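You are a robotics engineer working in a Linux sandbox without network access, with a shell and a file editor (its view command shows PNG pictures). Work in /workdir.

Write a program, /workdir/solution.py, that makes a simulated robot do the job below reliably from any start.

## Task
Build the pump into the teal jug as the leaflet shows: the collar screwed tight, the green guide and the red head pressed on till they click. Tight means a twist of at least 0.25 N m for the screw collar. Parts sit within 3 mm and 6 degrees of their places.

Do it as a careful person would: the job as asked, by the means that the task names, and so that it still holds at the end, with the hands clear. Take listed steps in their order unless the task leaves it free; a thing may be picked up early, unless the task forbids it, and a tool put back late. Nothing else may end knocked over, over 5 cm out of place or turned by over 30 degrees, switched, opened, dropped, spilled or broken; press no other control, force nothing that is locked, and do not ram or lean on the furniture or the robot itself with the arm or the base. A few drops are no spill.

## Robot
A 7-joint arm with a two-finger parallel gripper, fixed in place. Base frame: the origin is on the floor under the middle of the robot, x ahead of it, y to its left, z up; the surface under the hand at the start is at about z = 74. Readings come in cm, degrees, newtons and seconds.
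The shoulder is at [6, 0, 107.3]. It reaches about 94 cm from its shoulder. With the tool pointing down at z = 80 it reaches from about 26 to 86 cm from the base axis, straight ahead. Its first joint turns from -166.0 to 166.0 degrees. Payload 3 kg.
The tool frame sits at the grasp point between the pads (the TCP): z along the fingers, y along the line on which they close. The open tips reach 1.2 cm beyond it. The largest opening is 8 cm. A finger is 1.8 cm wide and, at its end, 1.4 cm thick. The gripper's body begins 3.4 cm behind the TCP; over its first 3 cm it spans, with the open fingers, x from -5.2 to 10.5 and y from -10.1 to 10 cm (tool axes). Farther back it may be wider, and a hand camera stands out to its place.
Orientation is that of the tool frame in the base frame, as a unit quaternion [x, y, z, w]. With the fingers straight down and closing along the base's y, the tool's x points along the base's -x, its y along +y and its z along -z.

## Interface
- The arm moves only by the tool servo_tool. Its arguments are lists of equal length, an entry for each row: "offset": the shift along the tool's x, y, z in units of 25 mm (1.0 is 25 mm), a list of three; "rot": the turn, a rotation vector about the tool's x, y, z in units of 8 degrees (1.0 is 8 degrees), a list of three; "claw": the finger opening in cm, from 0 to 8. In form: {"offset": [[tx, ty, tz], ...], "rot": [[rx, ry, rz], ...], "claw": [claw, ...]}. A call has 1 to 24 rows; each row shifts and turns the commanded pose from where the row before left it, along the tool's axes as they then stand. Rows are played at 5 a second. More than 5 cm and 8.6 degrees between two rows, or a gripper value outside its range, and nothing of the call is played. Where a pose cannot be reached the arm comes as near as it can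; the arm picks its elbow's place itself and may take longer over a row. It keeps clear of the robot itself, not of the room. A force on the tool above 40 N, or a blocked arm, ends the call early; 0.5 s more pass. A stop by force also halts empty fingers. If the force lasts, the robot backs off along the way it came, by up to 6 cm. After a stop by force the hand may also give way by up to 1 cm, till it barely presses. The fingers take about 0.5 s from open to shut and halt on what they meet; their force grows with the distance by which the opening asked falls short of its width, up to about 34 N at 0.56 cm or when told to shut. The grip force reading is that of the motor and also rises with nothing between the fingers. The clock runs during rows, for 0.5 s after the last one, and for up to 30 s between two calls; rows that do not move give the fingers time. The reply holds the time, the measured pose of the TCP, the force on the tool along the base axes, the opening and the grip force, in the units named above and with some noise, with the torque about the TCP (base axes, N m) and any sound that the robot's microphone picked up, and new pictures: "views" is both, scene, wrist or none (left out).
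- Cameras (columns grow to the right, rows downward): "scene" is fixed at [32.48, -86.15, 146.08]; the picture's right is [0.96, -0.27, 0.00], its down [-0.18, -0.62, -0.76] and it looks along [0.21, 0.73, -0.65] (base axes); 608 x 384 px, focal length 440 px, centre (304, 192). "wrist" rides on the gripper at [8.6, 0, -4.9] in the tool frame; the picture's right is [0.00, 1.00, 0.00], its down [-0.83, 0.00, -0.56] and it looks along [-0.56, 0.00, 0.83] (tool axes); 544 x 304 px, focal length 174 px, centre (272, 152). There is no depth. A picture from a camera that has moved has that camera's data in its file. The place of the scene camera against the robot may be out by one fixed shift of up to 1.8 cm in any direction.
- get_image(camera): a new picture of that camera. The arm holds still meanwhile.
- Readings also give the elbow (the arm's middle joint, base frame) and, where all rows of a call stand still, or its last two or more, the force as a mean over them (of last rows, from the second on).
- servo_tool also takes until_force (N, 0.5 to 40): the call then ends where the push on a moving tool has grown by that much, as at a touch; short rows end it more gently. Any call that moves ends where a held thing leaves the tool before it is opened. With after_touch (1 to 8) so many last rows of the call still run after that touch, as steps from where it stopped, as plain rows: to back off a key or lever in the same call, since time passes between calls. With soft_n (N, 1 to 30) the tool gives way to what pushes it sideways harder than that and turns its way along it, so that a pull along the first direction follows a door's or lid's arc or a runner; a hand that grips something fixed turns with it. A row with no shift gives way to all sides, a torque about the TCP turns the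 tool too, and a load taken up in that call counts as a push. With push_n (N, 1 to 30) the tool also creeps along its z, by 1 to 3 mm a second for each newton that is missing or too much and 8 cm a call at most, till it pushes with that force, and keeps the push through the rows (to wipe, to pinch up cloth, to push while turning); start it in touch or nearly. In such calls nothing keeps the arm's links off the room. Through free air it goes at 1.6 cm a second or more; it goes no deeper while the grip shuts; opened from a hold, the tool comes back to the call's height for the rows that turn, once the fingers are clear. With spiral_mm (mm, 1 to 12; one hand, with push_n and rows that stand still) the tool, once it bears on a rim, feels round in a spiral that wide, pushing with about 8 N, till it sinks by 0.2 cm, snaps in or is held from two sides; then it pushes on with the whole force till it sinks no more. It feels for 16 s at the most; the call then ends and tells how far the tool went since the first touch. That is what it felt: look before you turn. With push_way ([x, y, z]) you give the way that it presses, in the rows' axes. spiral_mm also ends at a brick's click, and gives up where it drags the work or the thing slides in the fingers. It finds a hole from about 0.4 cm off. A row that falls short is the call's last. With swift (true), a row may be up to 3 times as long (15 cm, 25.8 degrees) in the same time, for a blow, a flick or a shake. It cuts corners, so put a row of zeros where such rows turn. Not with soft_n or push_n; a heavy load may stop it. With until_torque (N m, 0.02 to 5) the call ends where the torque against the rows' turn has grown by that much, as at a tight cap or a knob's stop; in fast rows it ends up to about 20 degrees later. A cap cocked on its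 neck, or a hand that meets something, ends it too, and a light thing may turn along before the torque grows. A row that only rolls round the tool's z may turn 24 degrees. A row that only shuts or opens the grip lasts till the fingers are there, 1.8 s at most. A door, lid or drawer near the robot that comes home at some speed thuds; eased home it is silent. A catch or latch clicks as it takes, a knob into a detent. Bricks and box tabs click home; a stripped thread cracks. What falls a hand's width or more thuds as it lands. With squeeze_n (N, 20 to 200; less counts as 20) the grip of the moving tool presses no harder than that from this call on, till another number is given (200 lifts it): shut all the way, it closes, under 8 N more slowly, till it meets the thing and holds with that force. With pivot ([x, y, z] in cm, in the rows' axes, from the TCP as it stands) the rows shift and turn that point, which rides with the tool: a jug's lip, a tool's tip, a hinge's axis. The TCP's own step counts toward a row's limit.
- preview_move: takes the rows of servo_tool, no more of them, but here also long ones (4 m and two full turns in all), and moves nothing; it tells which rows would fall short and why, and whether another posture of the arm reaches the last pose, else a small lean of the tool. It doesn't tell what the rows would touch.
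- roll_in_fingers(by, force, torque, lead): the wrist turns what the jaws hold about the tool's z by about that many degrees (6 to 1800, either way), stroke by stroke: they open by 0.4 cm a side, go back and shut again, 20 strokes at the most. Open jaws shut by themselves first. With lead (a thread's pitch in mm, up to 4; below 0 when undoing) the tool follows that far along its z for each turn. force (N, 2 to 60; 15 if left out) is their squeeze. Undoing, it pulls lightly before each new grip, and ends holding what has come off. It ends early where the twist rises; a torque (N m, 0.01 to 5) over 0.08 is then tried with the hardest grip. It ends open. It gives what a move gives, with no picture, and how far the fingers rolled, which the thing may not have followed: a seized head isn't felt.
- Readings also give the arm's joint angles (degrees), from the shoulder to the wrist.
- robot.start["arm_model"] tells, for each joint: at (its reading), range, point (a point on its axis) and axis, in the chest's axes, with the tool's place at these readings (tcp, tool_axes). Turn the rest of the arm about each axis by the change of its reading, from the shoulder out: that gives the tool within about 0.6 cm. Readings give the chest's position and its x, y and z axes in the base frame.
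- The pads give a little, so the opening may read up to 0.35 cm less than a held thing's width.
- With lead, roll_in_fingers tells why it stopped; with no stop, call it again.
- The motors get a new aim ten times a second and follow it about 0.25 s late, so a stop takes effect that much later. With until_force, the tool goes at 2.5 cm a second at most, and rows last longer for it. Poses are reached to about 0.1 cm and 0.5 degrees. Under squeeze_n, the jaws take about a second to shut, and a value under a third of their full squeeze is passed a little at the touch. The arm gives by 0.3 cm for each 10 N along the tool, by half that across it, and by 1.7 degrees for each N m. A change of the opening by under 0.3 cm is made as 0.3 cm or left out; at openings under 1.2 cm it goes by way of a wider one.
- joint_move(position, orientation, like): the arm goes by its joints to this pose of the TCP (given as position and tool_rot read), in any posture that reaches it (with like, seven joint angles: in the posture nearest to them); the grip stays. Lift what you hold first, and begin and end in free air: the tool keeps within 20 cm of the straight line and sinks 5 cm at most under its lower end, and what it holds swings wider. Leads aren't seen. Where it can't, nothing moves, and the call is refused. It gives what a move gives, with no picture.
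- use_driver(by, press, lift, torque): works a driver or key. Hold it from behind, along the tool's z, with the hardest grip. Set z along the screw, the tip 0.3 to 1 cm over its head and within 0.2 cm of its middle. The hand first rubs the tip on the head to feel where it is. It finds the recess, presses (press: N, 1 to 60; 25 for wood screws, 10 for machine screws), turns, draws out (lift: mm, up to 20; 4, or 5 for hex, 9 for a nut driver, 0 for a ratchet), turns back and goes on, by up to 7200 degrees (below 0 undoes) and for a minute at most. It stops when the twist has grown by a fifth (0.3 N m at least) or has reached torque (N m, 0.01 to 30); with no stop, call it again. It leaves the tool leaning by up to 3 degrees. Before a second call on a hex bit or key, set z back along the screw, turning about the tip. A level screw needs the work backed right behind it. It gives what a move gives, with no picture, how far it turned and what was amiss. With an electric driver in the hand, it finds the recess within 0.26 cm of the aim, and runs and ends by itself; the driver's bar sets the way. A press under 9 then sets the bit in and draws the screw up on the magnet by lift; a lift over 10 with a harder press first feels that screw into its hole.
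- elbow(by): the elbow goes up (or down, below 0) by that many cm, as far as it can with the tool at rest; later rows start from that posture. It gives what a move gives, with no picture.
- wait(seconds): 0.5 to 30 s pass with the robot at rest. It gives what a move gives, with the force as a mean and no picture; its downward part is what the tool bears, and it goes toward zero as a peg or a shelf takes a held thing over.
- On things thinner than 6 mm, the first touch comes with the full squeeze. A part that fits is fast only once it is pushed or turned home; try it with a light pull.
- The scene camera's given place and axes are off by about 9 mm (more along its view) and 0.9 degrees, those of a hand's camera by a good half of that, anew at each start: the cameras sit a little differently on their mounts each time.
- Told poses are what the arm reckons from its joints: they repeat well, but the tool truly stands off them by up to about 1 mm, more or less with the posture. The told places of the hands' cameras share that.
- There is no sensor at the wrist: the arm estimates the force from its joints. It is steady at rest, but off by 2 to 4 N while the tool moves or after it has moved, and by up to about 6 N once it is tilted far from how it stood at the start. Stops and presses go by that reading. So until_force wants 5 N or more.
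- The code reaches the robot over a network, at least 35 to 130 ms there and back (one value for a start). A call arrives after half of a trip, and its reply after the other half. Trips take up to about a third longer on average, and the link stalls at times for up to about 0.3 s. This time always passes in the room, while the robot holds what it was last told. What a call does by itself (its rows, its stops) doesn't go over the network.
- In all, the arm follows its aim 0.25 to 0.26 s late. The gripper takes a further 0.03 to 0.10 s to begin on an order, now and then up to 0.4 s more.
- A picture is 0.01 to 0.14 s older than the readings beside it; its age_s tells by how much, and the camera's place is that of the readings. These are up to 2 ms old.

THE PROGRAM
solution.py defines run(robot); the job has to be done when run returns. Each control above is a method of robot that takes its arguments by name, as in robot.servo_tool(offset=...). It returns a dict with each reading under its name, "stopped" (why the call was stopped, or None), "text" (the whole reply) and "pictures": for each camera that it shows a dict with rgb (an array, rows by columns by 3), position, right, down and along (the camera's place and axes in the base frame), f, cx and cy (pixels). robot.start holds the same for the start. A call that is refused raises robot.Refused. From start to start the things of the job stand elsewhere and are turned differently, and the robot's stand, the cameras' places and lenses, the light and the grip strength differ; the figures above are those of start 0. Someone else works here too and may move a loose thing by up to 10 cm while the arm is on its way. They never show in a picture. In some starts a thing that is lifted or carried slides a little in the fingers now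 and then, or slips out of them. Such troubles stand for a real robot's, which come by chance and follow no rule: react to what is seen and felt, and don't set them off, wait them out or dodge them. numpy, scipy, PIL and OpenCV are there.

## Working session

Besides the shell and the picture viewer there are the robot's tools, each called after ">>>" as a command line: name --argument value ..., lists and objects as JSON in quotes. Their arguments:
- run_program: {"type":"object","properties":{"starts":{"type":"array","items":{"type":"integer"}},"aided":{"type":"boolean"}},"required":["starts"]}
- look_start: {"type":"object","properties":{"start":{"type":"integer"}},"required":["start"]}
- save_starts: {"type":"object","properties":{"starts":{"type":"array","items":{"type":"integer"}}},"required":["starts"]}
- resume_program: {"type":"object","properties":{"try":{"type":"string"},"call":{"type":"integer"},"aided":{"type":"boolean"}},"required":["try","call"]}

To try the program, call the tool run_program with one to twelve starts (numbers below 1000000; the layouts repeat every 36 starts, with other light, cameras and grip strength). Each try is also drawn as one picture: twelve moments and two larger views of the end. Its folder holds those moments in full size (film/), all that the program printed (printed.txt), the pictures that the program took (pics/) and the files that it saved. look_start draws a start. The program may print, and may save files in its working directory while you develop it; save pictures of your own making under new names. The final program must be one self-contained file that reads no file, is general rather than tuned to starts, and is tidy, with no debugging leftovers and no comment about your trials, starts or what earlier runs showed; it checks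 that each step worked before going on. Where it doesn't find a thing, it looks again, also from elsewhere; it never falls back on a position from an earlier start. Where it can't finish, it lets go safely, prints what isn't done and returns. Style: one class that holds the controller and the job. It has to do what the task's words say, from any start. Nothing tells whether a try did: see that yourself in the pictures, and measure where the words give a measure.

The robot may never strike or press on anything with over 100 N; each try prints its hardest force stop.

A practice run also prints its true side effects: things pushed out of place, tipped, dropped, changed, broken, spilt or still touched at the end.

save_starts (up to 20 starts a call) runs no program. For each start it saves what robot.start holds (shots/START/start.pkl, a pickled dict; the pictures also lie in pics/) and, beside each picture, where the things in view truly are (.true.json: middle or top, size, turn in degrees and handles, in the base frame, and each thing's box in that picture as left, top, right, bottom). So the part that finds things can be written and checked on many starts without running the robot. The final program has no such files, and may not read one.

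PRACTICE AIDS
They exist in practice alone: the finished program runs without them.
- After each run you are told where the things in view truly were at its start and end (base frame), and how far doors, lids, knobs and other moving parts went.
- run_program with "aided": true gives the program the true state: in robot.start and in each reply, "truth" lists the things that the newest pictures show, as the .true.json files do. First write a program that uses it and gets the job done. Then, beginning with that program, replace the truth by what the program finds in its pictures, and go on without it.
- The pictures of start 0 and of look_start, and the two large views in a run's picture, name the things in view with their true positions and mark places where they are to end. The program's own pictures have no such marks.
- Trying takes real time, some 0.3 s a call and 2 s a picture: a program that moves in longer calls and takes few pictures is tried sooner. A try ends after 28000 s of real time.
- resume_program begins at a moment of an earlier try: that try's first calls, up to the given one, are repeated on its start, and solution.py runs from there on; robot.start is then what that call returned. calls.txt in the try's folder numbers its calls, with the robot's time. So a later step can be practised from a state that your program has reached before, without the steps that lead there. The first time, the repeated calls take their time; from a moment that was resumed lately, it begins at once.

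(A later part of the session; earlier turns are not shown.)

View /workdir/dev/m.png

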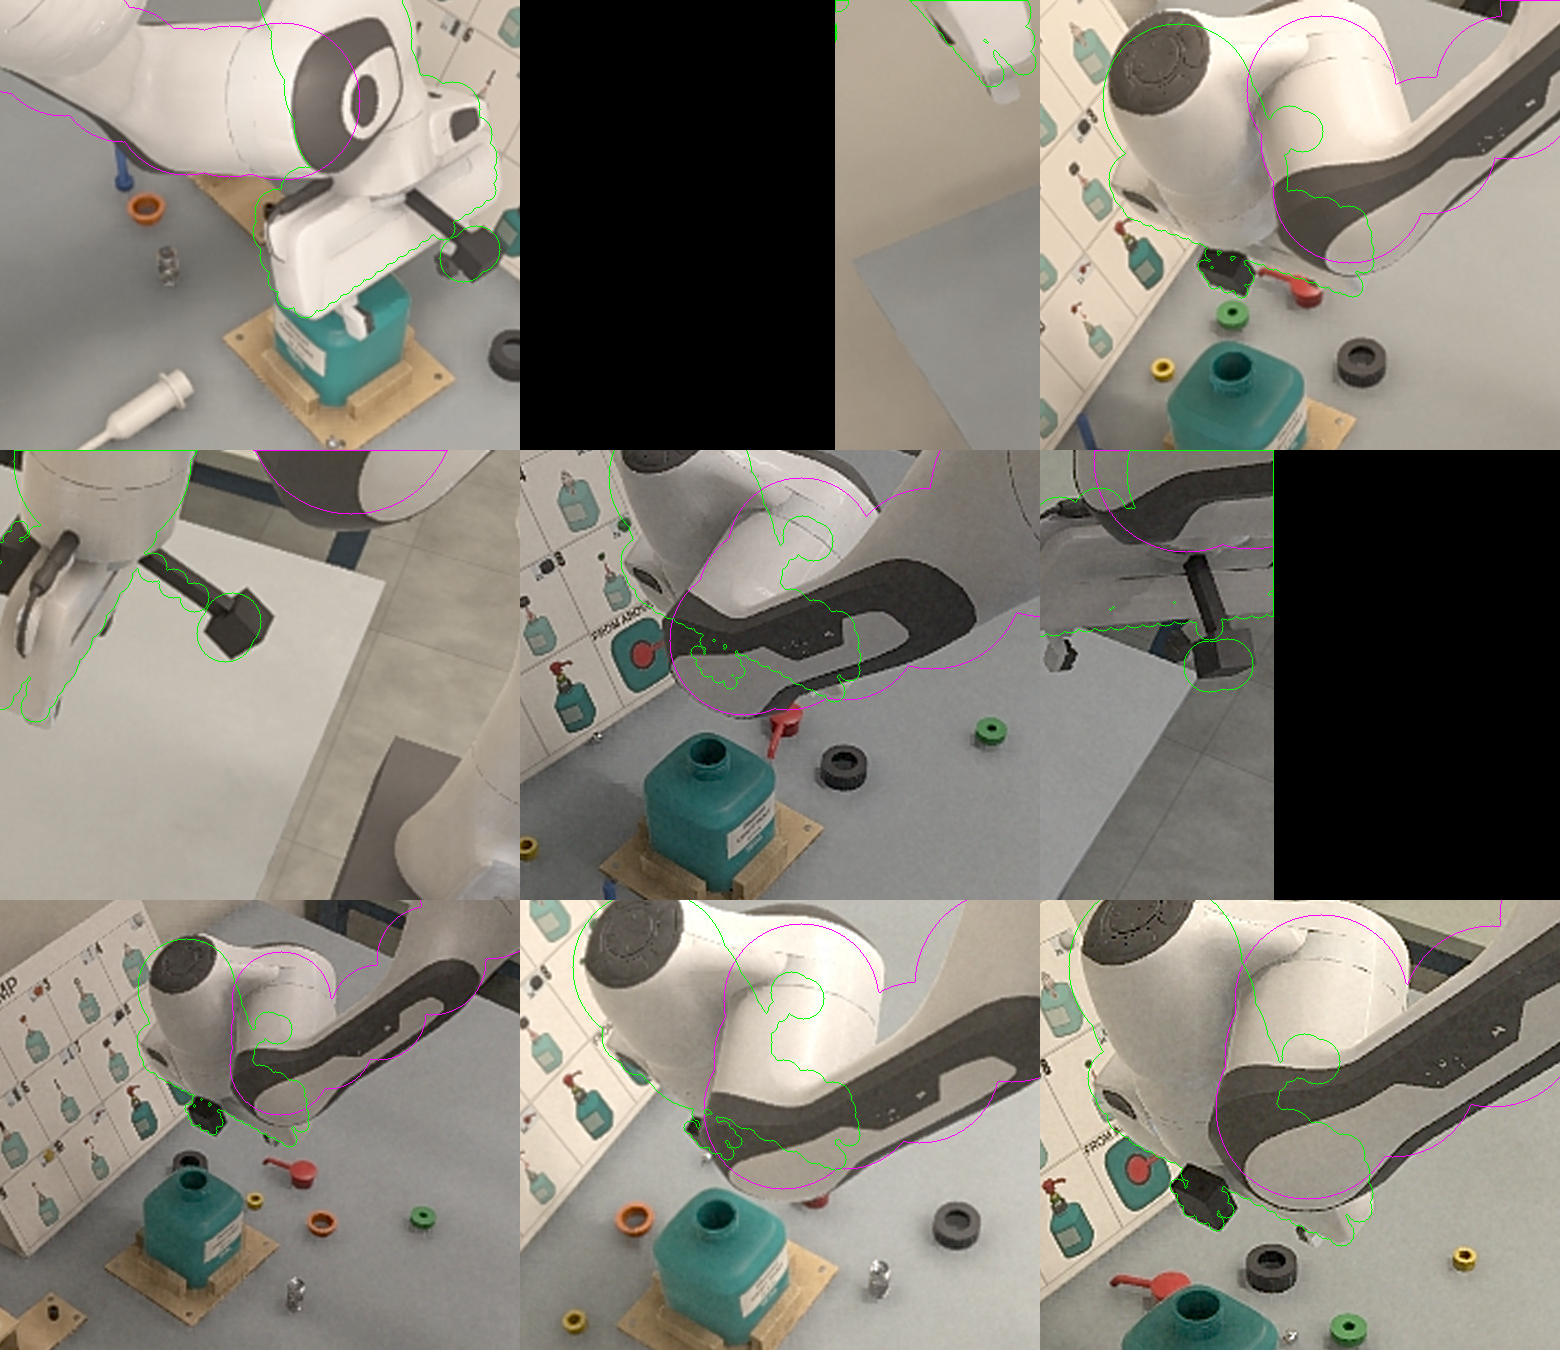

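```bash
cd /workdir && cat src/b_parts.py src/c_arm.py
```

```text
# -------------------------------------------------------------------- shapes of the parts

def tube(inner, outer, low, high):
    return [(inner, low), (outer, low), (outer, high), (inner, high)]


# Half sections (radius, height) of the round parts, counter-clockwise.
SECTIONS = {name: np.array(section, float) for name, section in {
    "neck": tube(1.6, 1.85, 0, NECK_TOP),
    "seal": [(1.38, 0), (1.5, 0), (1.52, 1.2), (1.85, 1.2), (1.85, 1.5), (1.38, 1.5)],
    "barrel": [(0, 0), (0.41, 0), (0.41, 4.9), (1.275, 5.9), (1.275, 11.45), (1.86, 11.45), (1.86, 11.75),
               (1.275, 11.75), (1.275, 13.2), (1.1, 13.2), (1.1, 6.2), (0, 6.2)],
    "ball": [(0.65 * np.sin(a), 0.65 - 0.65 * np.cos(a)) for a in np.linspace(0, np.pi, 13)],
    "spring": tube(0.7, 0.92, 0, 4.0),
    "piston": [(0, 0), (1.0, 0), (1.0, 0.95), (0.5, 0.95), (0.5, 6.9), (0.42, 7.0), (0, 7.0)],
    "collar": [(2.0, 0), (2.35, 0), (2.35, 2.0), (1.33, 2.0), (1.33, 1.7), (2.0, 1.7)],
    "guide": [(0.54, 0), (0.94, 0), (0.94, 0.7), (1.6, 0.7), (1.6, 1.7), (0.54, 1.7)],
    "ring": tube(0.65, 1.05, 0, 1.2),
    "head": [(0, 0), (1.45, 0), (1.45, 1.0), (1.28, 1.05), (1.36, 1.6), (1.79, 2.15), (1.79, 2.25), (1.2, 2.35),
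             (0, 2.4)],
}.items()}
SPOUT = np.array([(x, 0, 1.8, 0.37) for x in np.linspace(1.5, 4.8, 15)] + [(5.17, 0, 1.5, 0.37), (5.37, 0, 1.1, 0.37)])
# The ways in which a part can rest, handiest first: tilt of its axis, and turn about that axis.
RESTS = {
    "seal": [(0, 0), (74, 0), (180, 0)], "barrel": [(84, 0)], "ball": [(0, 0)], "spring": [(0, 0), (90, 0)],
    "piston": [(0, 0), (95, 0)], "collar": [(0, 0), (90, 0), (180, 0)], "guide": [(0, 0), (47, 0), (90, 0), (180, 0)],
    "ring": [(0, 0), (90, 0)], "head": [(0, 0), (80, 76), (80, -76), (175, 0)],
}


def distance_table(section):
    """Signed distance from a half section, 40 cells to the cm, from 4 cm under it."""
    solid = np.zeros((860, 260), np.uint8)
    cv2.fillPoly(solid, [np.round((section + [0, 4]) * 40).astype(np.int32)], 1)
    return (cv2.distanceTransform(1 - solid, cv2.DIST_L2, 0) - cv2.distanceTransform(solid, cv2.DIST_L2, 0)) / 40


DISTANCES = {name: distance_table(section) for name, section in SECTIONS.items()}


def sample(image, pixels):
    """Bilinear values of an image at pixels of any array shape."""
    flat = pixels.reshape(-1, 2).astype(np.float32)
    rows = np.resize(flat, (len(flat) // 1000 + 1, 1000, 2))
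    values = cv2.remap(image, rows, None, cv2.INTER_LINEAR, borderMode=cv2.BORDER_REPLICATE)
    return values.reshape((-1,) + image.shape[2:])[:len(flat)].reshape(pixels.shape[:-1] + image.shape[2:])


def part_distance(name, p):
    """Signed distance from a part of points in its frame."""
    radius, height = np.hypot(p[..., 0], p[..., 1]), p[..., 2]
    widest, top = SECTIONS[name].max(0)
    distance = np.maximum(sample(DISTANCES[name], np.stack([radius, height + 4], -1) * 40),
                          np.maximum(radius - widest, np.abs(height - top / 2) - top / 2))
    if name == "head":
        for ball in SPOUT:
            distance = np.minimum(distance, np.linalg.norm(p - ball[:3], axis=-1) - ball[3])
    return distance


def part_balls(name, pose):
    """Balls that roughly fill a part."""
    radii, heights = SECTIONS[name].T
    balls = [(0, 0, z, radii[np.abs(heights - z) < 1.1].max(initial=0.5)) for z in np.arange(0.5, heights.max(), 1.0)]
    balls = np.vstack([balls, SPOUT]) if name == "head" else np.array(balls)
    return np.column_stack([place(pose, balls[:, :3]), balls[:, 3]])


def part_points(name):
    """Points on the rims of a part, in its frame."""
    radius, height = SECTIONS[name].T
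    rims = np.column_stack([radius, 0 * radius, height]) @ turn(UP, np.arange(0, 360, 15.0))
    return np.vstack([rims.reshape(-1, 3), SPOUT[:, :3] if name == "head" else np.empty((0, 3))])


def middle_of(name):
    return UP * SECTIONS[name][:, 1].max() / 2


def resting_pose(name, axes, spot):
    """Pose of a part with the given axes that rests with its middle over a spot."""
    return spot - axes @ middle_of(name) * [1, 1, 0] - UP * (part_points(name) @ axes[2]).min(), axes


def resting_freedom(pose):
    """The shifts and turns by which a resting part may differ from the pose that is supposed."""
    return [0.3, 0.3, 0.01, 0.05, 0.05, 3] if tilt_of(pose[1]) < 1 else [0.3, 0.3, 0.05, 1.5, 1.5, 3]


def outline(name, eye):
    """The edges of a part that show from `eye`, all in the part's frame.

    Gives points, tangents, outward directions across the line of sight, and which points are on the silhouette.
    """
    section = SECTIONS[name]
    sides = np.roll(section, -1, 0) - section
    normals = unit(sides[:, ::-1] * [1, -1])
    rows = []
    for corner, side, before, after in zip(section, sides, np.roll(normals, 1, 0), normals):
        if corner[0] > 0.01 and before[0] * after[1] > before[1] * after[0]:
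            angles = np.linspace(0, 2 * np.pi, int(16 + 18 * corner[0]), endpoint=False)
            towards = np.column_stack([eye[0] * np.cos(angles) + eye[1] * np.sin(angles), 0 * angles + eye[2]]) - corner
            faces = np.sum(towards @ np.transpose([before, after]) > 0, 1)
            shown = (faces == 1) | ((faces == 2) & (before @ after < 0.3))
            rows += [(*corner, *unit(before + after), angle, 0) for angle in angles[shown]]
        count = int(np.linalg.norm(side) / 0.2) + 1
        for spot in corner + np.outer((np.arange(count) + 0.5) / count, side) if after[0] > 0.2 else []:
            cosine = (spot[0] - after[1] * (eye[2] - spot[1]) / after[0]) / (np.hypot(*eye[:2]) + 1e-6)
            if abs(cosine) < 1:
                rows += [(*spot, *after, np.arctan2(eye[1], eye[0]) + way * np.arccos(cosine), 1) for way in (1, -1)]
    radius, height, outward, upward, angle, limb = np.transpose(rows)[..., None]
    radial = np.hstack([np.cos(angle), np.sin(angle), 0 * angle])
    points, normals = radius * radial + height * UP, outward * radial + upward * UP
    tangents = np.where(limb, outward * UP - upward * radial, np.cross(UP, radial))
    if name == "head":
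        centres, along = np.tile(SPOUT[1:-1], (2, 1)), np.tile(unit(SPOUT[2:, :3] - SPOUT[:-2, :3]), (2, 1))
        across = unit(np.cross(along, eye - centres[:, :3])) * np.repeat([1, -1], len(SPOUT) - 2)[:, None]
        points = np.vstack([points, centres[:, :3] + across * centres[:, 3:]])
        tangents, normals = np.vstack([tangents, along]), np.vstack([normals, across])
    sight = unit(eye - points)
    across = unit(np.cross(tangents, sight))
    across *= np.sign((across * normals).sum(1, keepdims=True))
    steps = np.arange(0.08, 6, 0.12)[:, None, None]
    visible = part_distance(name, points + 0.04 * normals + steps * sight).min(0) > 0
    silhouette = part_distance(name, points + 0.12 * across + (2 * steps - 6) * sight).min(0) > 0
    return points[visible], tangents[visible], across[visible], silhouette[visible]


# -------------------------------------------------------------------- pictures

# Colours against the table's grey: hue, spread of the hue and least chroma.
HUES = {"head": (-4, 16, 0.55), "seal": (-39, 11, 0.65), "ring": (-80, 13, 0.7), "guide": (-136, 20, 0.45),
        "piston": (122, 24, 0.27), "jug": (180, 20, 0.3), "wood": (-57, 18, 0.25)}


def project(picture, points):
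    """Pixels (column, row) of points."""
    q = local(picture.camera, points)
    return q[..., :2] / np.maximum(q[..., 2:], 0.1) * picture.f + picture.centre


def blur(image, sigma):
    return cv2.GaussianBlur(image.astype(np.float32), (0, 0), sigma)


def table_grey(rgb):
    """Median colour of the nearly neutral pixels in the middle of a picture."""
    rows, columns = rgb.shape[:2]
    pixels = rgb[rows // 8:3 * rows // 4, columns // 5:4 * columns // 5].reshape(-1, 3) + 4
    return np.median(pixels[np.ptp(pixels, axis=1) < 0.3 * pixels.max(1)], 0)


def background(light, cell):
    """Brightness of what surrounds each pixel, over 15 cells."""
    small = cv2.resize(light, None, fx=1 / cell, fy=1 / cell, interpolation=cv2.INTER_AREA)
    small = cv2.medianBlur(np.clip(small * 50 + 180, 0, 255).astype(np.uint8), 15)
    return (cv2.resize(blur(small, 1), light.shape[::-1]) - 179.5) / 50


def evidence_maps(rgb, grey):
    """For each thing a map of how much the pixels look like it, from 0 to 1."""
    red, light, blue = np.moveaxis(np.log((blur(rgb, 0.7) + 4) / grey).astype(np.float32), -1, 0)
    hue, chroma = np.degrees(np.arctan2(blue - light, red - light)), np.hypot(blue - light, red - light)
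    maps = {name: ramp(chroma, 0.7 * least, least) * ramp(np.abs(wrap(hue - middle)), spread + 8, spread)
            for name, (middle, spread, least) in HUES.items()}
    neutral, relief = ramp(chroma, 0.3, 0.2), light - background(light, 8)
    maps["collar"] = ramp(chroma, 0.45, 0.3) * ramp(relief, -0.2, -0.5)
    maps["barrel"] = neutral * ramp(relief + 2 * (red - blue - background(red - blue, 8)), 0.08, 0.35)
    maps["wood"] *= 1 - maps["seal"]
    maps["paper"] = ramp(chroma, 0.35, 0.25) * ramp(light + 2 * (red - blue), 0.25, 0.5)
    maps["spring"] = ramp(blur(np.abs(light - blur(light, 2)), 1), 0.02, 0.08) * blur(neutral, 1) ** 4
    maps["ball"] = np.maximum(maps["spring"], ramp(background(np.minimum(chroma, 0.4), 2) - chroma, 0.08, 0.2))
    return {name: values.astype(np.float32) for name, values in maps.items()}


def uncovered(picture, clouds, margin=2):
    """Mask of the pixels outside the convex hulls of some point clouds, and off the picture's border."""
    mask = np.pad(np.ones(np.subtract(picture.rgb.shape[:2], 2), np.uint8), 1)
    for cloud in clouds:
        cloud = cloud[local(picture.camera, cloud)[:, 2] > 1]
        if len(cloud) > 2:
            cv2.fillConvexPoly(mask, cv2.convexHull(np.round(project(picture, cloud)).astype(np.int32)), 0)
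    return cv2.erode(mask, np.ones((2 * margin + 1,) * 2, np.uint8)).astype(np.float32)


def finger_clouds(picture):
    """Pad and shank of each finger as they stand in a picture."""
    pad = grid([-0.9, 0.9], [0, 1.4], [1.2, -0.7])
    shank = np.vstack([grid([-1, 1], [0.5, 1.6], [-0.7]), grid([-1.1, 1.1], [0.9, 2.7], [-2.4, -3.4])])
    return [place(picture.tool, (cloud + [0, picture.opening / 2, 0]) * [1, side, 1])
            for cloud in (pad, shank) for side in (1, -1)]


def nearest_edges(rgb, pixels, normals, reach):
    """Offsets along the normals, up to `reach` pixels, of the nearest clear edges, and their strengths."""
    steps = np.arange(-reach - 1, reach + 1.01, 0.25)
    line = pixels[:, None] + normals[:, None] * steps[:, None]
    profile = np.mean([sample(rgb, line + side * normals[:, None, ::-1] * [1, -1]) for side in (-1, 0, 1)], 0)
    slope, steps = np.linalg.norm(profile[:, 4:] - profile[:, :-4], axis=2), steps[2:-2]
    peaks = slope >= maximum_filter(slope, (1, 3))
    best = (peaks * np.minimum(slope, 22) * np.exp(-1.5 * (steps / reach) ** 2))[:, 2:-2].argmax(1) + 2
    around = np.clip(best[:, None] + np.arange(-4, 5), 0, len(steps) - 1)
    slope = np.take_along_axis(slope, around, 1)
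    weights = np.maximum(slope - 0.5 * slope.max(1, keepdims=True), 0) + 1e-9
    return (weights * steps[around]).sum(1) / weights.sum(1), slope.max(1)


# -------------------------------------------------------------------- controller and job

class Stuck(Exception):
    """The job can't be carried on."""


class PumpBuilder:
    """Finds the parts with the cameras, and builds them into the jug one by one."""

    def __init__(self, robot):
        self.robot = robot
        self.model = {key: np.array(value, float) for key, value in robot.start["arm_model"].items()}
        self.chest = np.array(robot.start["chest position"])
        self.shoulder = self.chest + self.model["point"][0]
        self.read(robot.start)
        self.aim = self.pose
        self.claw = 8.0
        self.mount = np.zeros(6)  # shift and turn of the wrist camera against its told place
        self.greys = {}
        self.bench = self.leaflet = None
        self.parts = {}  # poses of the parts that lie about or sit in the jug
        self.seated = ["neck"]
        self.held = self.grip = None  # the part in the hand, and its pose in the tool frame

    # ---------------------------------------------------------------- arm model

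    def chain(self, joints):
        """Tool positions, tool axes, joint points and joint axes for rows of joint angles."""
        m = self.model
        axes, shift = np.tile(EYE, (len(joints), 1, 1)), np.tile(self.chest, (len(joints), 1))
        points, directions = [], []
        for i in range(7):
            points.append(axes @ m["point"][i] + shift)
            directions.append(axes @ m["axis"][i])
            axes = axes @ turn(unit(m["axis"][i]), joints[:, i] - m["at"][i])
            shift = points[-1] - axes @ m["point"][i]
        return axes @ m["tcp"] + shift, axes @ m["tool_axes"].T, np.stack(points, 1), np.stack(directions, 1)

    def solve(self, positions, axes, seeds=None):
        """Elbow-up joint angles for tool poses, and which of the poses they reach."""
        low, high = self.model["range"].T + [[6], [-6]]
        low[3] = 33
        if seeds is None:
            bearing = heading_of(positions - self.shoulder)
            lean = np.degrees(np.arcsin((axes[:, :, 2] * turn(UP, bearing)[:, :, 0]).sum(1).clip(-1, 1)))
            seeds = np.tile([0.0, 35, 0, 95, 0, 50, 0], (len(positions), 1))
            seeds[:, 0], seeds[:, 5] = bearing, 50 - lean
            seeds[:, 6] = wrap(bearing + 135 - heading_of(axes[:, :, 1])) - 45
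        joints = np.clip(seeds, low, high)
        for step in range(30):
            at, now, points, directions = self.chain(joints)
            error = np.hstack([(positions - at) / 30, np.radians(turn_between(now, axes))])
            jacobian = np.concatenate([np.cross(directions, at[:, None] - points) / 30, directions], 2)
            free = ((joints > low) & (joints < high)) | (step % 5 == 0)
            jacobian *= free[..., None]
            ease = -np.radians(joints) * [0, 0, 0.3, 0, 0.1, 0, 0] * free * (step < 22)
            error -= np.einsum("nj,njk->nk", ease, jacobian)
            normal = np.swapaxes(jacobian, 1, 2) @ jacobian + 1e-3 * np.eye(6)
            change = ease + (jacobian @ np.linalg.solve(normal, error[..., None]))[..., 0]
            change *= np.minimum(1, 0.4 / (np.abs(change).max(1, keepdims=True) + 1e-9))
            joints = np.clip(joints + np.degrees(change), low, high)
        at, now = self.chain(joints)[:2]
        missed = np.linalg.norm(at - positions, axis=1) + np.linalg.norm(turn_between(now, axes), axis=1) / 4
        return joints, (missed < 0.08) & (np.abs(joints[:, 2]) < 50) & (np.abs(joints[:, 4]) < 100)

    # ---------------------------------------------------------------- free space

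    def fixture_distance(self, points):
        """Distance of points from the jug's body, the holders, the leaflet and the wall."""
        p = local(self.bench, points)
        boxes = [box_distance(p - [(x0 + x1) / 2, (y0 + y1) / 2, 0], [(x1 - x0) / 2, (y1 - y0) / 2, top])
                 for x0, x1, y0, y1, top in PLATES + CRADLE + STAND]
        jug = box_distance(p, np.array([JUG_HALF, JUG_HALF, JUG_SHOULDER]) - JUG_CORNER) - JUG_CORNER
        x, y, z = np.moveaxis(local(self.leaflet, points), -1, 0)
        depth, half, top = LEAFLET
        leaflet = np.max([(z * depth - x * top) / np.hypot(depth, top), z - top, np.abs(y) - half], 0)
        return np.min(boxes + [jug, leaflet, WALL_X - p[..., 0]], 0)

    def distance(self, points, skip=None):
        """Distance of points from the fixtures and from the parts."""
        nearest = self.fixture_distance(points)
        for name, pose in self.parts.items():
            if name != skip:
                nearest = np.minimum(nearest, part_distance(name, local(pose, points)))
        return nearest

    def ground(self, points):
        """The spots of the table or of a holder's plate that lie under points."""
        p = local(self.bench, points)
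        p[..., 2] = np.max([top * (x0 < p[..., 0]) * (p[..., 0] < x1) * (y0 < p[..., 1]) * (p[..., 1] < y1)
                            for x0, x1, y0, y1, top in PLATES], 0)
        return place(self.bench, p)

    def clearance(self, balls, positions, axes, skip=None):
        """Least gap between balls that ride on the tool and all but the table, for each pose."""
        centres = positions[:, None] + balls[:, :3] @ np.swapaxes(axes, 1, 2)
        return (self.distance(centres, skip) - balls[:, 3]).min(1)

    def height(self, balls, positions, axes):
        """Least height over the table of balls that ride on the tool, for each pose."""
        return (axes[:, 2] @ balls[:, :3].T - balls[:, 3]).min(1) + positions[:, 2] - self.bench[0][2]

    def arm_clearance(self, joints):
        """Least gap between the forearm or wrist and the things on the table."""
        points, directions = self.chain(joints)[2:]
        elbow, wrist, across = points[:, 3], points[:, 5], directions[:, 5]
        centres = [wrist + (elbow - wrist) * t for t in (0, 0.5, 0.75, 1)]
        centres += [wrist + (elbow - wrist) * t + across * side for t in (0, 0.25) for side in (-7, 7)]
        centres = np.stack(centres, 1)
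        gaps = np.minimum(self.distance(centres), centres[..., 2] - TABLE_Z)
        return (gaps - [6.2, 6.5, 6.5, 7, 6, 6, 5, 5]).min(1)

    def tool_balls(self):
        """The hand as it is now, with what it holds."""
        return np.vstack([HAND, finger_balls(self.opening)] + ([part_balls(self.held, self.grip)] if self.held else []))

    def reachable(self, positions, axes, costs):
        """Yields index and joint angles of the poses that the arm takes without touching anything, cheapest first."""
        order = np.argsort(costs)[:np.isfinite(costs).sum()]
        for start in range(0, len(order), 120):
            batch = order[start:start + 120]
            joints, reached = self.solve(positions[batch], axes[batch])
            good = reached & (self.arm_clearance(joints) > 1)
            yield from zip(batch[good], joints[good])

    # ---------------------------------------------------------------- motion

    def read(self, reply):
        self.reply = reply
        self.pose = (np.array(reply["position"], float), Rotation.from_quat(reply["tool_rot"]).as_matrix())
        self.joints = np.array(reply["joint angles"], float)
        self.opening = reply["opening"]
        return reply

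    def move(self, position=None, axes=None, claw=None, step=3.5, rest=0, **options):
        """Straight move of the tool in rows of `step`; tells whether it ran to its end."""
        position = self.aim[0] if position is None else np.array(position, float)
        axes = self.aim[1] if axes is None else axes
        self.claw = self.claw if claw is None else float(np.clip(claw, 0, 8))
        shift, spin = position - self.aim[0], turn_between(self.aim[1], axes)
        count = int(max(1, np.ceil(np.linalg.norm(shift) / step), np.ceil(np.linalg.norm(spin) / 8)))
        frames = turn(spin, np.arange(count) / count) @ self.aim[1]
        offsets = (shift / count / 2.5 @ frames).tolist() + [[0, 0, 0]] * rest
        turns = (spin / count / 8 @ frames).tolist() + [[0, 0, 0]] * rest
        for first in range(0, len(offsets), 24):
            rows = slice(first, first + 24)
            self.read(self.robot.servo_tool(offset=offsets[rows], rot=turns[rows], views="none",
                                            claw=[self.claw] * len(offsets[rows]), **options))
            if self.reply["stopped"]:
                break
        arrived = not self.reply["stopped"] and np.linalg.norm(self.pose[0] - position) < 0.35
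        self.aim = (position, axes) if arrived else self.pose
        return arrived

    def swing(self, goal):
        """Joint move to the given angles, split up where the arm refuses it in one."""
        for pieces in (1, 3, 8):
            try:
                for joints in np.linspace(self.joints, goal, pieces + 1)[1:]:
                    position, axes = (value[0] for value in self.chain(joints[None])[:2])
                    self.read(self.robot.joint_move(position=position.tolist(), like=joints.tolist(),
                                                    orientation=Rotation.from_matrix(axes).as_quat().tolist()))
                    self.aim = self.pose
                return
            except self.robot.Refused:
                continue
        raise RuntimeError("the arm refuses to move")

    def way_is_free(self, start, goal):
        """Whether the joint move between two postures keeps well away from everything."""
        joints = np.linspace(start, goal, int(np.abs(goal - start).max() / 3) + 6)
        positions, axes = self.chain(joints)[:2]
        balls = self.tool_balls()
        gaps = np.min([self.clearance(balls, positions, axes), self.height(balls, positions, axes),
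                       self.arm_clearance(joints) + 1], 0)
        return gaps.min() > 2.0

    def above(self, pose, z, seed):
        """Position and posture at height z over a pose, drawn in where the reach requires it."""
        inward = unit((self.shoulder - pose[0]) * [1, 1, 0])
        positions = np.append(pose[0][:2], max(z, pose[0][2])) + np.outer([0, 1, 2, 4, 7, -2, -4, -7], inward)
        count = len(positions)
        joints, reached = self.solve(positions, np.tile(pose[1], (count, 1, 1)), np.tile(seed, (count, 1)))
        return positions[reached.argmax()], joints[reached.argmax()]

    def travel(self, pose, joints):
        """Brings the tool to a pose: straight up, over everything by the joints, and straight down."""
        for z in (0, 84, 90, 96, 102, 108, 114):
            (leave, start), (_, goal) = self.above(self.pose, z, self.joints), self.above(pose, z, joints)
            if self.way_is_free(start, goal):
                break
        if np.linalg.norm(leave - self.pose[0]) > 0.2:
            self.move(leave)
        self.swing(goal)
        if np.linalg.norm(pose[0] - self.pose[0]) > 0.2:
            return self.move(*pose)
        return True
```

```bash
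cd /workdir && cat src/d_see.py src/e_plan.py
```

```text
    # ---------------------------------------------------------------- pictures

    def picture(self, data, camera="wrist"):
        """A picture with its maps, the camera's place and the tool's pose."""
        rgb = np.asarray(data["rgb"], np.float32)
        axes = Rotation.from_matrix(np.stack([data["right"], data["down"], data["along"]], 1)).as_matrix()
        picture = SimpleNamespace(rgb=rgb, maps=evidence_maps(rgb, self.greys.setdefault(camera, table_grey(rgb))),
                                  told=(np.array(data["position"], float), axes), tool=self.pose, opening=self.opening,
                                  f=data["f"], centre=np.array([data["cx"], data["cy"]]) - 0.5)
        self.remount([picture], self.mount if camera == "wrist" else np.zeros(6))
        picture.clear = uncovered(picture, finger_clouds(picture) if camera == "wrist" else [])
        return picture

    def remount(self, pictures, mount):
        for picture in pictures:
            picture.camera = compose(picture.told, (mount[:3], turn(mount[3:], 1)))

    def snap(self, camera="wrist"):
        return self.picture(self.robot.get_image(camera=camera)["pictures"][camera], camera)

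    def view(self, target, distance, heading, slant=0.0):
        """Looks at a point from about that distance, heading and slant; gives a list of one picture or none."""
        options = grid(heading + np.arange(-165, 181, 15), np.arange(-20, 66, 8), [distance, distance + 5])
        axes = tool_axes(options[:, 0], options[:, 1] - 26)
        rays = axes @ unit(np.array([-0.44, 0, 0.9]))
        positions = target - rays * options[:, 2:] - axes @ CAMERA_IN_TOOL
        balls = self.tool_balls()
        gaps = np.minimum(self.clearance(balls, positions, axes), self.height(balls, positions, axes))
        sight = target - rays[:, None] * np.arange(1.5, distance, 1.0)[:, None]
        free = (gaps > 2.2) & (self.fixture_distance(sight).min(1) > 0.3)
        costs = np.abs(options[:, 0] - heading) / 2 + np.abs(options[:, 1] - slant) + 4 * (options[:, 2] - distance)
        for index, joints in self.reachable(positions, axes, np.where(free, costs, np.inf)):
            self.travel((positions[index], axes[index]), joints)
            self.move(rest=1)
            return [self.snap()]
        return []

    # ---------------------------------------------------------------- finding the fixtures

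    def support(self, pictures, marks, poses, softness):
        """How well the pictures show a fixture at each of some poses.

        `marks` lists the name of a map, points in the fixture's frame, and the weight of that map at them.
        """
        total = 0
        for picture in pictures:
            for name, points, weight in marks:
                key = (name, softness)
                if key not in picture.maps:
                    picture.maps[key] = (blur(picture.maps[name], softness) - 0.5) * picture.clear
                pixels = project(picture, poses[0][:, None] + points @ np.swapaxes(poses[1], 1, 2))
                total = total + weight * sample(picture.maps[key], pixels).mean(1)
        return total / len(pictures)

    def locate(self, pictures, marks, guesses, calibrate=False):
        """Pose of a fixture, improved from the best of some guesses (x, y, heading), and its support."""
        def poses(rows):
            return np.column_stack([rows[:, :2], np.full(len(rows), TABLE_Z)]), turn(UP, rows[:, 2])

        def misfit(values, softness):
            if calibrate:
                self.mount[:3] = values[3:]
                self.remount(pictures, self.mount)
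            return -self.support(pictures, marks, poses(values[None]), softness)[0]

        values = guesses[self.support(pictures, marks, poses(guesses), 3).argmax()]
        values = np.append(values, self.mount[:3] if calibrate else [])
        for softness in (3, 1.5):
            steps = np.diag([0.3, 0.3, 1, 0.1, 0.1, 0.1][:len(values)]) * softness
            values = minimize(misfit, values, (softness,), "Nelder-Mead", options={
                "initial_simplex": np.vstack([values, values + steps]), "xatol": 0.02, "fatol": 1e-3}).x
        return on_table(*values[:3]), -misfit(values, 1.5)

    def locate_bench(self, pictures):
        """Finds the jug and its holders anywhere in the first picture; tells whether they are there."""
        picture = pictures[0]
        _, _, sizes, centres = cv2.connectedComponentsWithStats(np.uint8(picture.maps["jug"] * picture.clear > 0.5))
        pixels = centres[1 + np.argsort(-sizes[1:, cv2.CC_STAT_AREA])[:4]]
        rays = np.column_stack([(pixels - picture.centre) / picture.f, np.ones(len(pixels))]) @ picture.camera[1].T
        spots = picture.camera[0] + rays * (TABLE_Z + 7.5 - picture.camera[0][2]) / rays[:, 2:]
        if len(spots) == 0:
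            return False
        nearby = grid([-1.5, 0, 1.5], [-1.5, 0, 1.5], np.arange(-180, 180, 4))
        self.bench, support = self.locate(pictures, BENCH_MARKS, np.vstack([nearby + spot * [1, 1, 0] for spot in spots]))
        return support

    def locate_leaflet(self, pictures):
        guesses = grid(np.arange(6, 28, 1.0), np.arange(-16, 17, 2.0), np.arange(-24, 25, 4.0))
        guesses[:, :2] = place(self.bench, guesses * [1, 1, 0])[:, :2]
        guesses[:, 2] += heading_of(self.bench[1][:, 0])
        self.leaflet, support = self.locate(pictures, LEAFLET_MARKS, guesses)
        return support

    # ---------------------------------------------------------------- finding the parts

    def open_ground(self, picture, name):
        """Mask of the pixels in which a loose part could not be mistaken for something else that is known."""
        screws = [(x - 0.3, x + 0.3, y - 0.3, y + 0.3, 0.6) for x, y in SCREWS]
        boxes = STAND + [(-JUG_HALF, JUG_HALF, -JUG_HALF, JUG_HALF, JUG_SHOULDER - 1)]
        boxes += screws if name in ("ball", "spring") else CRADLE
        clouds = [place(self.bench, box_points(*box)) for box in boxes]
        clouds.append(place(self.leaflet, grid(np.linspace(0, 1, 9), np.linspace(-1, 1, 9))[:, [0, 1, 0]] * LEAFLET))
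        clouds.append(place(self.bench, grid([TABLE_EDGE_X - 60, TABLE_EDGE_X - 9, TABLE_EDGE_X], np.arange(-90, 91, 5), [0])))
        clouds += [place(pose, part_points(other)) for other, pose in self.parts.items()
                   if other in self.seated or (other != name and name not in HUES)]
        return uncovered(picture, clouds) * picture.clear

    def likeness(self, name, views, pose, shifts):
        """How well a part's silhouette fits the evidence in some views, for each shift of a pose."""
        agreement, seen, wanted = 0, 0, 0
        for picture, layers in views:
            points, _, outward, silhouette = outline(name, local(pose, picture.camera[0]))
            pairs = points[silhouette] + np.multiply.outer([-0.22, 0.3], outward[silhouette])
            inside, outside = sample(layers, project(picture, place(pose, pairs)[:, None] + shifts[:, None]))
            weight = np.minimum(inside[..., 1], outside[..., 1])
            agreement = agreement + ((inside[..., 0] - outside[..., 0]) * weight).mean(1)
            seen = seen + weight.mean(1)
        return agreement / (seen + 0.25)

    def match(self, name, views, spot):
        """The resting pose near a spot that fits colours and edges best, and a mark for it."""
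        def shifted(axes, spot, reach, step):
            pose = resting_pose(name, axes, self.ground(spot))
            shifts = grid(*[np.arange(-reach, reach + step / 2, step)] * 2, [0])
            scores = self.likeness(name, views, pose, shifts)
            return scores.max(), axes, spot + shifts[scores.argmax()]

        def score(entry):
            return entry[0]

        found, reach = [], max(1.3, middle_of(name)[2] * 0.7)
        for rank, (tilt, spin) in enumerate(RESTS[name]):
            turnable = tilt % 180 > 0 or name == "head"
            count = (48 if name in ("head", "barrel", "piston") else 24) if turnable else 1
            tries = [shifted(turn(UP, heading) @ turn(EYE[1], tilt) @ turn(UP, spin), spot, reach, 0.3)
                     for heading in np.arange(count) * 360 / count]
            best = int(np.argmax([entry[0] for entry in tries]))
            for _, axes, near in [tries[best], tries[best - count // 2]] if turnable else tries:
                likeness, axes, near = max((shifted(turn(UP, change) @ axes, near, 0.4, 0.1)
                                            for change in ((-8, -4, 0, 4, 8) if turnable else [0])), key=score)
                if likeness > max(0.12, 0.7 * max(map(score, found), default=0) - 0.4):
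                    pose, share = self.refine(name, resting_pose(name, axes, self.ground(near)), [p for p, _ in views])
                    found.append((0.5 * likeness + share + 0.08 * (rank == 0), pose, likeness, share))
        return max(found, key=score, default=(0, None, 0, 0))

    def refine(self, name, pose, pictures):
        """Pose of a resting part by the edges in some pictures, and the share of its outline that lies on edges."""
        poses, shares = self.fit({name: pose}, pictures, {name: resting_freedom(pose)})
        return poses[name], shares[name]

    def find(self, name, pictures, around=None, within=12.0):
        """Looks for a loose part in some pictures, all over the table or around a point; notes its pose if found."""
        xs, ys = np.arange(TABLE_EDGE_X + 1, WALL_X - 2, 0.5), np.arange(-52, 58, 0.5)
        spots = self.ground(place(self.bench, grid(xs, ys, [0])))
        wanted = self.fixture_distance(spots + UP) > 0.3
        if around is not None:
            wanted &= np.linalg.norm((spots - around)[:, :2], axis=1) < within
        views, sums = [], 0
        for picture in pictures:
            mask = self.open_ground(picture, name)
            views.append((picture, np.dstack([picture.maps[name], mask])))
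            nearness = np.minimum(1, 28 / np.linalg.norm(spots - picture.camera[0], axis=1, keepdims=True)) ** 2
            sums = sums + nearness * sample(np.dstack([picture.maps[name] * mask, mask]), project(picture, spots + 0.7 * UP))
        votes = blur((sums[:, 0] / (sums[:, 1] + 0.3) * wanted).reshape(len(xs), len(ys)), 1 if name == "ball" else 1.8)
        peaks = np.flatnonzero((votes == maximum_filter(votes, 11)) & (votes > max(0.06, 0.5 * votes.max())))
        best = (0, None, 0, 0)
        for spot in spots[peaks[np.argsort(-votes.ravel()[peaks])[:3]]]:
            around = spot + part_points("seal")
            worth = [sample(layers[..., 1], project(picture, around)).mean() / np.linalg.norm(spot - picture.camera[0])
                     for picture, layers in views]
            chosen = [views[i] for i in np.argsort(worth)[::-1][:3] if worth[i] > 0]
            best = max(best, self.match(name, chosen, spot), key=lambda entry: entry[0])
        if best[0] > 0.15:
            self.parts[name] = best[1]
        return best

    def edge_terms(self, name, pose, picture, reach):
        """Gaps in pixels between a part's outline and the edges in a picture, and how they change.

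        The changes are by a shift and turn of the part (six columns) and of the camera (six more).
        """
        points, tangents = outline(name, local(pose, picture.camera[0]))[:2]
        points, tangents = place(pose, points), tangents @ pose[1].T
        pixels = project(picture, points)
        sight = points + np.arange(0.3, 14, 0.35)[:, None, None] * unit(picture.camera[0] - points)
        keep = sample(picture.clear, pixels) > 0.99
        if keep.any():
            keep[keep] = self.distance(sight[:, keep], skip=name).min(0) > 0
        if keep.sum() < 4:
            return np.empty(0), np.empty((0, 12)), 0
        points, pixels = points[keep], pixels[keep]
        normals = unit(project(picture, points + 0.01 * tangents[keep]) - pixels)[:, ::-1] * [1, -1]
        gaps, strengths = nearest_edges(picture.rgb, pixels, normals, reach)
        q = local(picture.camera, points)
        slope = np.column_stack([normals, -(normals * q[:, :2]).sum(1) / q[:, 2]]) * picture.f / q[:, 2:]
        in_room = slope @ picture.camera[1].T
        changes = np.hstack([in_room, np.radians(np.cross(points - place(pose, middle_of(name)), in_room)),
                             -slope, -np.radians(np.cross(q, slope))])
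        clear = strengths > 7
        return gaps[clear], changes[clear], len(gaps)

    def fit(self, poses, pictures, freedom, basis=EYE, calibrate=False, reaches=(4, 3, 2, 2, 1.5)):
        """Improves the poses of parts, and if asked the camera's mount, by the edges in some pictures.

        `freedom` gives for each part the shifts and turns that are to be expected along the axes `basis`.
        Gives the poses and the share of each outline that lies on an edge.
        """
        poses, frame = dict(poses), np.kron(np.eye(2), basis)
        spread = np.concatenate([freedom[name] for name in poses] + [MOUNT_SPREAD if calibrate else [1e-6] * 6])
        total, shares = np.zeros(len(spread)), {}
        for reach in reaches:
            gaps, rows = [], []
            for i, name in enumerate(poses):
                gap, changes, counts = zip(*[self.edge_terms(name, poses[name], p, reach) for p in pictures])
                gap, changes = np.concatenate(gap), np.vstack(changes)
                shares[name] = np.sum(np.abs(gap) < 0.8) / (sum(counts) + 5)
                row = np.zeros((len(gap), len(spread)))
                row[:, 6 * i:6 * i + 6], row[:, -6:] = changes[:, :6] @ frame, changes[:, 6:]
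                gaps.append(gap)
                rows.append(row)
            gaps, rows, step = np.concatenate(gaps), np.vstack(rows), 0 * total
            for width in (reach, reach / 2, reach / 3, reach / 4, reach / 4):
                weighted = rows.T / (1 + ((gaps - rows @ step) / width) ** 2)
                step = np.linalg.solve(weighted @ rows + np.diag(spread ** -2), weighted @ gaps - total / spread ** 2)
            total += step
            for name, change in zip(poses, step.reshape(-1, 6) @ frame.T):
                axes = turn(change[3:], 1) @ poses[name][1]
                poses[name] = (place(poses[name], middle_of(name)) + change[:3] - axes @ middle_of(name), axes)
            if calibrate:
                self.mount += step[-6:]
                self.remount(pictures, self.mount)
        return poses, shares

    # ---------------------------------------------------------------- planning

    def hand_gaps(self, opening, positions, axes, skip=None):
        """For each tool pose, the room that fingers and hand have to spare; below zero they come too near."""
        fingers = finger_balls(opening)
        gaps = np.minimum(self.height(fingers, positions, axes) * 10 - 0.8, self.height(HAND, positions, axes) - 0.3)
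        for balls, margin in ((fingers, 0.1), (HAND, 0.35)):
            rows = gaps > 0
            if rows.any():
                gaps[rows] = np.minimum(gaps[rows], self.clearance(balls, positions[rows], axes[rows], skip) - margin)
        return gaps

    def grasps(self, name):
        """Yields the ways to grip a loose part where it lies, best first."""
        step, pose = STEPS[name], self.parts[name]
        if name == "ball" or abs(pose[1][2, 2]) > 0.9:
            headings = np.arange(-180, 180, 10)
        else:
            headings = heading_of(pose[1][:, 2]) + np.array([0, 180])
        for slack, sideways in ((1.3, [0]), (0.8, [0, -0.4, 0.4])):
            heading, pitch, choice, low, aside = grid(headings, np.arange(-45, 35, 5), range(len(step.stations)),
                                                      [0.3, 0.55, 0.75], sideways).T
            axes = tool_axes(heading, pitch)
            pad = 0.3 * UP - low[:, None] * axes[:, 2] + aside[:, None] * np.cross(axes[:, 2], EYE[1])
            contacts = place(pose, np.outer(np.take(step.stations, choice.astype(int)), UP))
            positions = contacts - np.einsum("nij,nj->ni", axes, pad)
            own = np.vstack([finger_balls(step.width + 0.3), HAND + [0, 0, 0, 0.2]])
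            fits = (np.abs(pad[:, 0]) < 0.6) & (pad[:, 2] < 0.9)
            centres = positions[fits, None] + own[:, :3] @ np.swapaxes(axes[fits], 1, 2)
            fits[fits] = (part_distance(name, local(pose, centres)) - own[:, 3]).min(1) > 0
            gaps = np.full(len(axes), -1.0)
            gaps[fits] = self.hand_gaps(step.width + slack, positions[fits], axes[fits], skip=name)
            axis = pose[1][:, 2] @ axes
            lean = np.degrees(np.arctan2(-axis[:, 0], -axis[:, 2]))
            eyes = positions + HOVER * UP + axes @ CAMERA_IN_TOOL
            sight = contacts + (eyes - contacts) * np.linspace(0.1, 0.9, 9)[:, None, None]
            costs = (np.abs(lean - step.lean) / 12 + choice + low + 3 * np.abs(aside) + 4 * ramp(gaps, 1.2, 0)
                     + 3 * (self.fixture_distance(sight).min(0) < 0.3)
                     + np.abs(wrap(heading - heading_of(pose[0] - self.shoulder) - 30)) / 150)
            if name == "head":
                costs += 3 * np.abs(axes[:, :, 1] @ pose[1][:, 0])
            for i, joints in self.reachable(positions, axes, np.where(gaps > 0, costs, np.inf)):
                tool = (positions[i], axes[i])
                yield SimpleNamespace(pose=tool, joints=joints, opening=step.width + slack, grip=relative(tool, pose),
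                                      cost=costs[i], kind=(round(lean[i]), choice[i], low[i], aside[i], slack))

    def release_height(self, name, grip):
        """How far down into the pump the hand can take a part."""
        fingers = finger_balls(STEPS[name].width)
        return max(STEPS[name].seat, STEPS[name].rim + 0.12 - (local(grip, fingers[:, :3])[:, 2] - fingers[:, 3]).min())

    def seating(self, name, grip):
        """The axes that a part so gripped is to have over the jug, and the arm's posture there; None if it can't."""
        step, release = STEPS[name], self.release_height(name, grip)
        if release > step.engaged:
            return None
        spins = [heading_of(self.parts["neck"][1][:, 0]) + SPOUT_HEADING] if name == "head" else np.arange(0, 360, 10)
        upright = turn(UP, np.array(spins))
        axes = upright @ grip[1].T
        origins = self.parts["neck"][0] - axes @ grip[0]
        gaps = self.hand_gaps(step.width + 1.0, origins + release * UP, axes)
        costs = np.linalg.norm(turn_between(self.pose[1], axes), axis=1) / 100 + 3 * ramp(gaps, 1.0, 0)
        costs += np.abs(wrap(heading_of(axes[:, :, 1]) - heading_of(origins - self.shoulder) - 135)) / 80
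        for i, joints in self.reachable(origins + release * UP, axes, np.where(gaps > 0, costs, np.inf)):
            joints, reached = self.solve(origins[i, None] + (step.mouth + 1.5) * UP, axes[i, None], joints[None])
            if reached[0]:
                return upright[i], joints[0]
        return None

    def direct_grasp(self, name):
        """The best grasp with which a part can go straight into the pump, if there is one."""
        failed = set()
        for grasp in self.grasps(name):
            kind = (grasp.kind[0], round(heading_of(grasp.grip[1][:, 0]) / 10)) if name == "head" else grasp.kind[:3]
            if kind not in failed:
                if self.seating(name, grasp.grip):
                    return grasp
                failed.add(kind)
        return None

    def laying(self, name, grip):
        """The best way to put down a part so gripped: its cost, the hand's pitch and the height to let go from."""
        pitches = np.arange(-70, 50, 2.0)
        axes = tool_axes(0 * pitches, pitches)
        lowest = (place(grip, part_points(name)) @ axes[:, 2].T).min(0)
        positions = self.bench[0] - np.outer(lowest, UP)
        drops = np.max([0.4 - self.height(HAND, positions, axes), 0 * pitches + 0.05,
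                        0.1 - self.height(finger_balls(STEPS[name].width), positions, axes)], 0)
        misses = np.abs(tilt_of(axes @ grip[1])[:, None] - [tilt for tilt, _ in RESTS[name]])
        costs = (misses / 4 + 30 * (misses > 14) + 10 * np.arange(len(RESTS[name]))).min(1) + 2.5 * drops
        best = np.where(drops < 2.5, costs, np.inf).argmin()
        return costs[best], pitches[best], drops[best]

    def laying_pose(self, name, grip):
        """Tool pose and posture that put a part down on a free spot nearby, where it is easy to grip."""
        _, pitch, drop = self.laying(name, grip)
        spots = place(self.bench, grid(np.arange(-26, 10, 3), np.arange(-36, 42, 3), [0]))
        room = np.min([self.distance(spots + UP, skip=name), self.distance(spots + 9 * UP, skip=name) - 2], 0)
        costs = np.linalg.norm(spots - self.pose[0], axis=1) / 8 + 10 * ramp(room, 11, 4)
        costs += 2 * ramp(np.abs(np.linalg.norm((spots - self.shoulder)[:, :2], axis=1) - 50), 8, 14) ** 2 * 5
        spot, heading = grid(np.argsort(costs)[:8], np.arange(-180, 180, 15)).T
        spot, axes = spot.astype(int), tool_axes(heading, 0 * heading + pitch)
        offset = resting_pose(name, tool_axes(0, pitch) @ grip[1], drop * UP)[0] - tool_axes(0, pitch) @ grip[0]
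        positions = spots[spot] + turn(UP, heading) @ offset
        gaps = self.hand_gaps(STEPS[name].width + 1.3, positions, axes, skip=name)
        costs = costs[spot] + 4 * ramp(gaps, 0.2, 0) + np.abs(wrap(heading - heading_of(positions - self.shoulder) - 45)) / 60
        for i, joints in self.reachable(positions, axes, np.where(gaps > 0, costs, np.inf)):
            return (positions[i], axes[i]), joints
        raise Stuck(f"there is no room to put the {name} down")

    def staging_grasp(self, name):
        """The grasp with which a part can be put down again in the handiest way, if there is any."""
        options = {}
        for grasp in self.grasps(name):
            if grasp.kind not in options:
                options[grasp.kind] = (grasp.cost + self.laying(name, grasp.grip)[0], grasp)
        return min(options.values(), key=lambda option: option[0], default=(0, None))[1]
```

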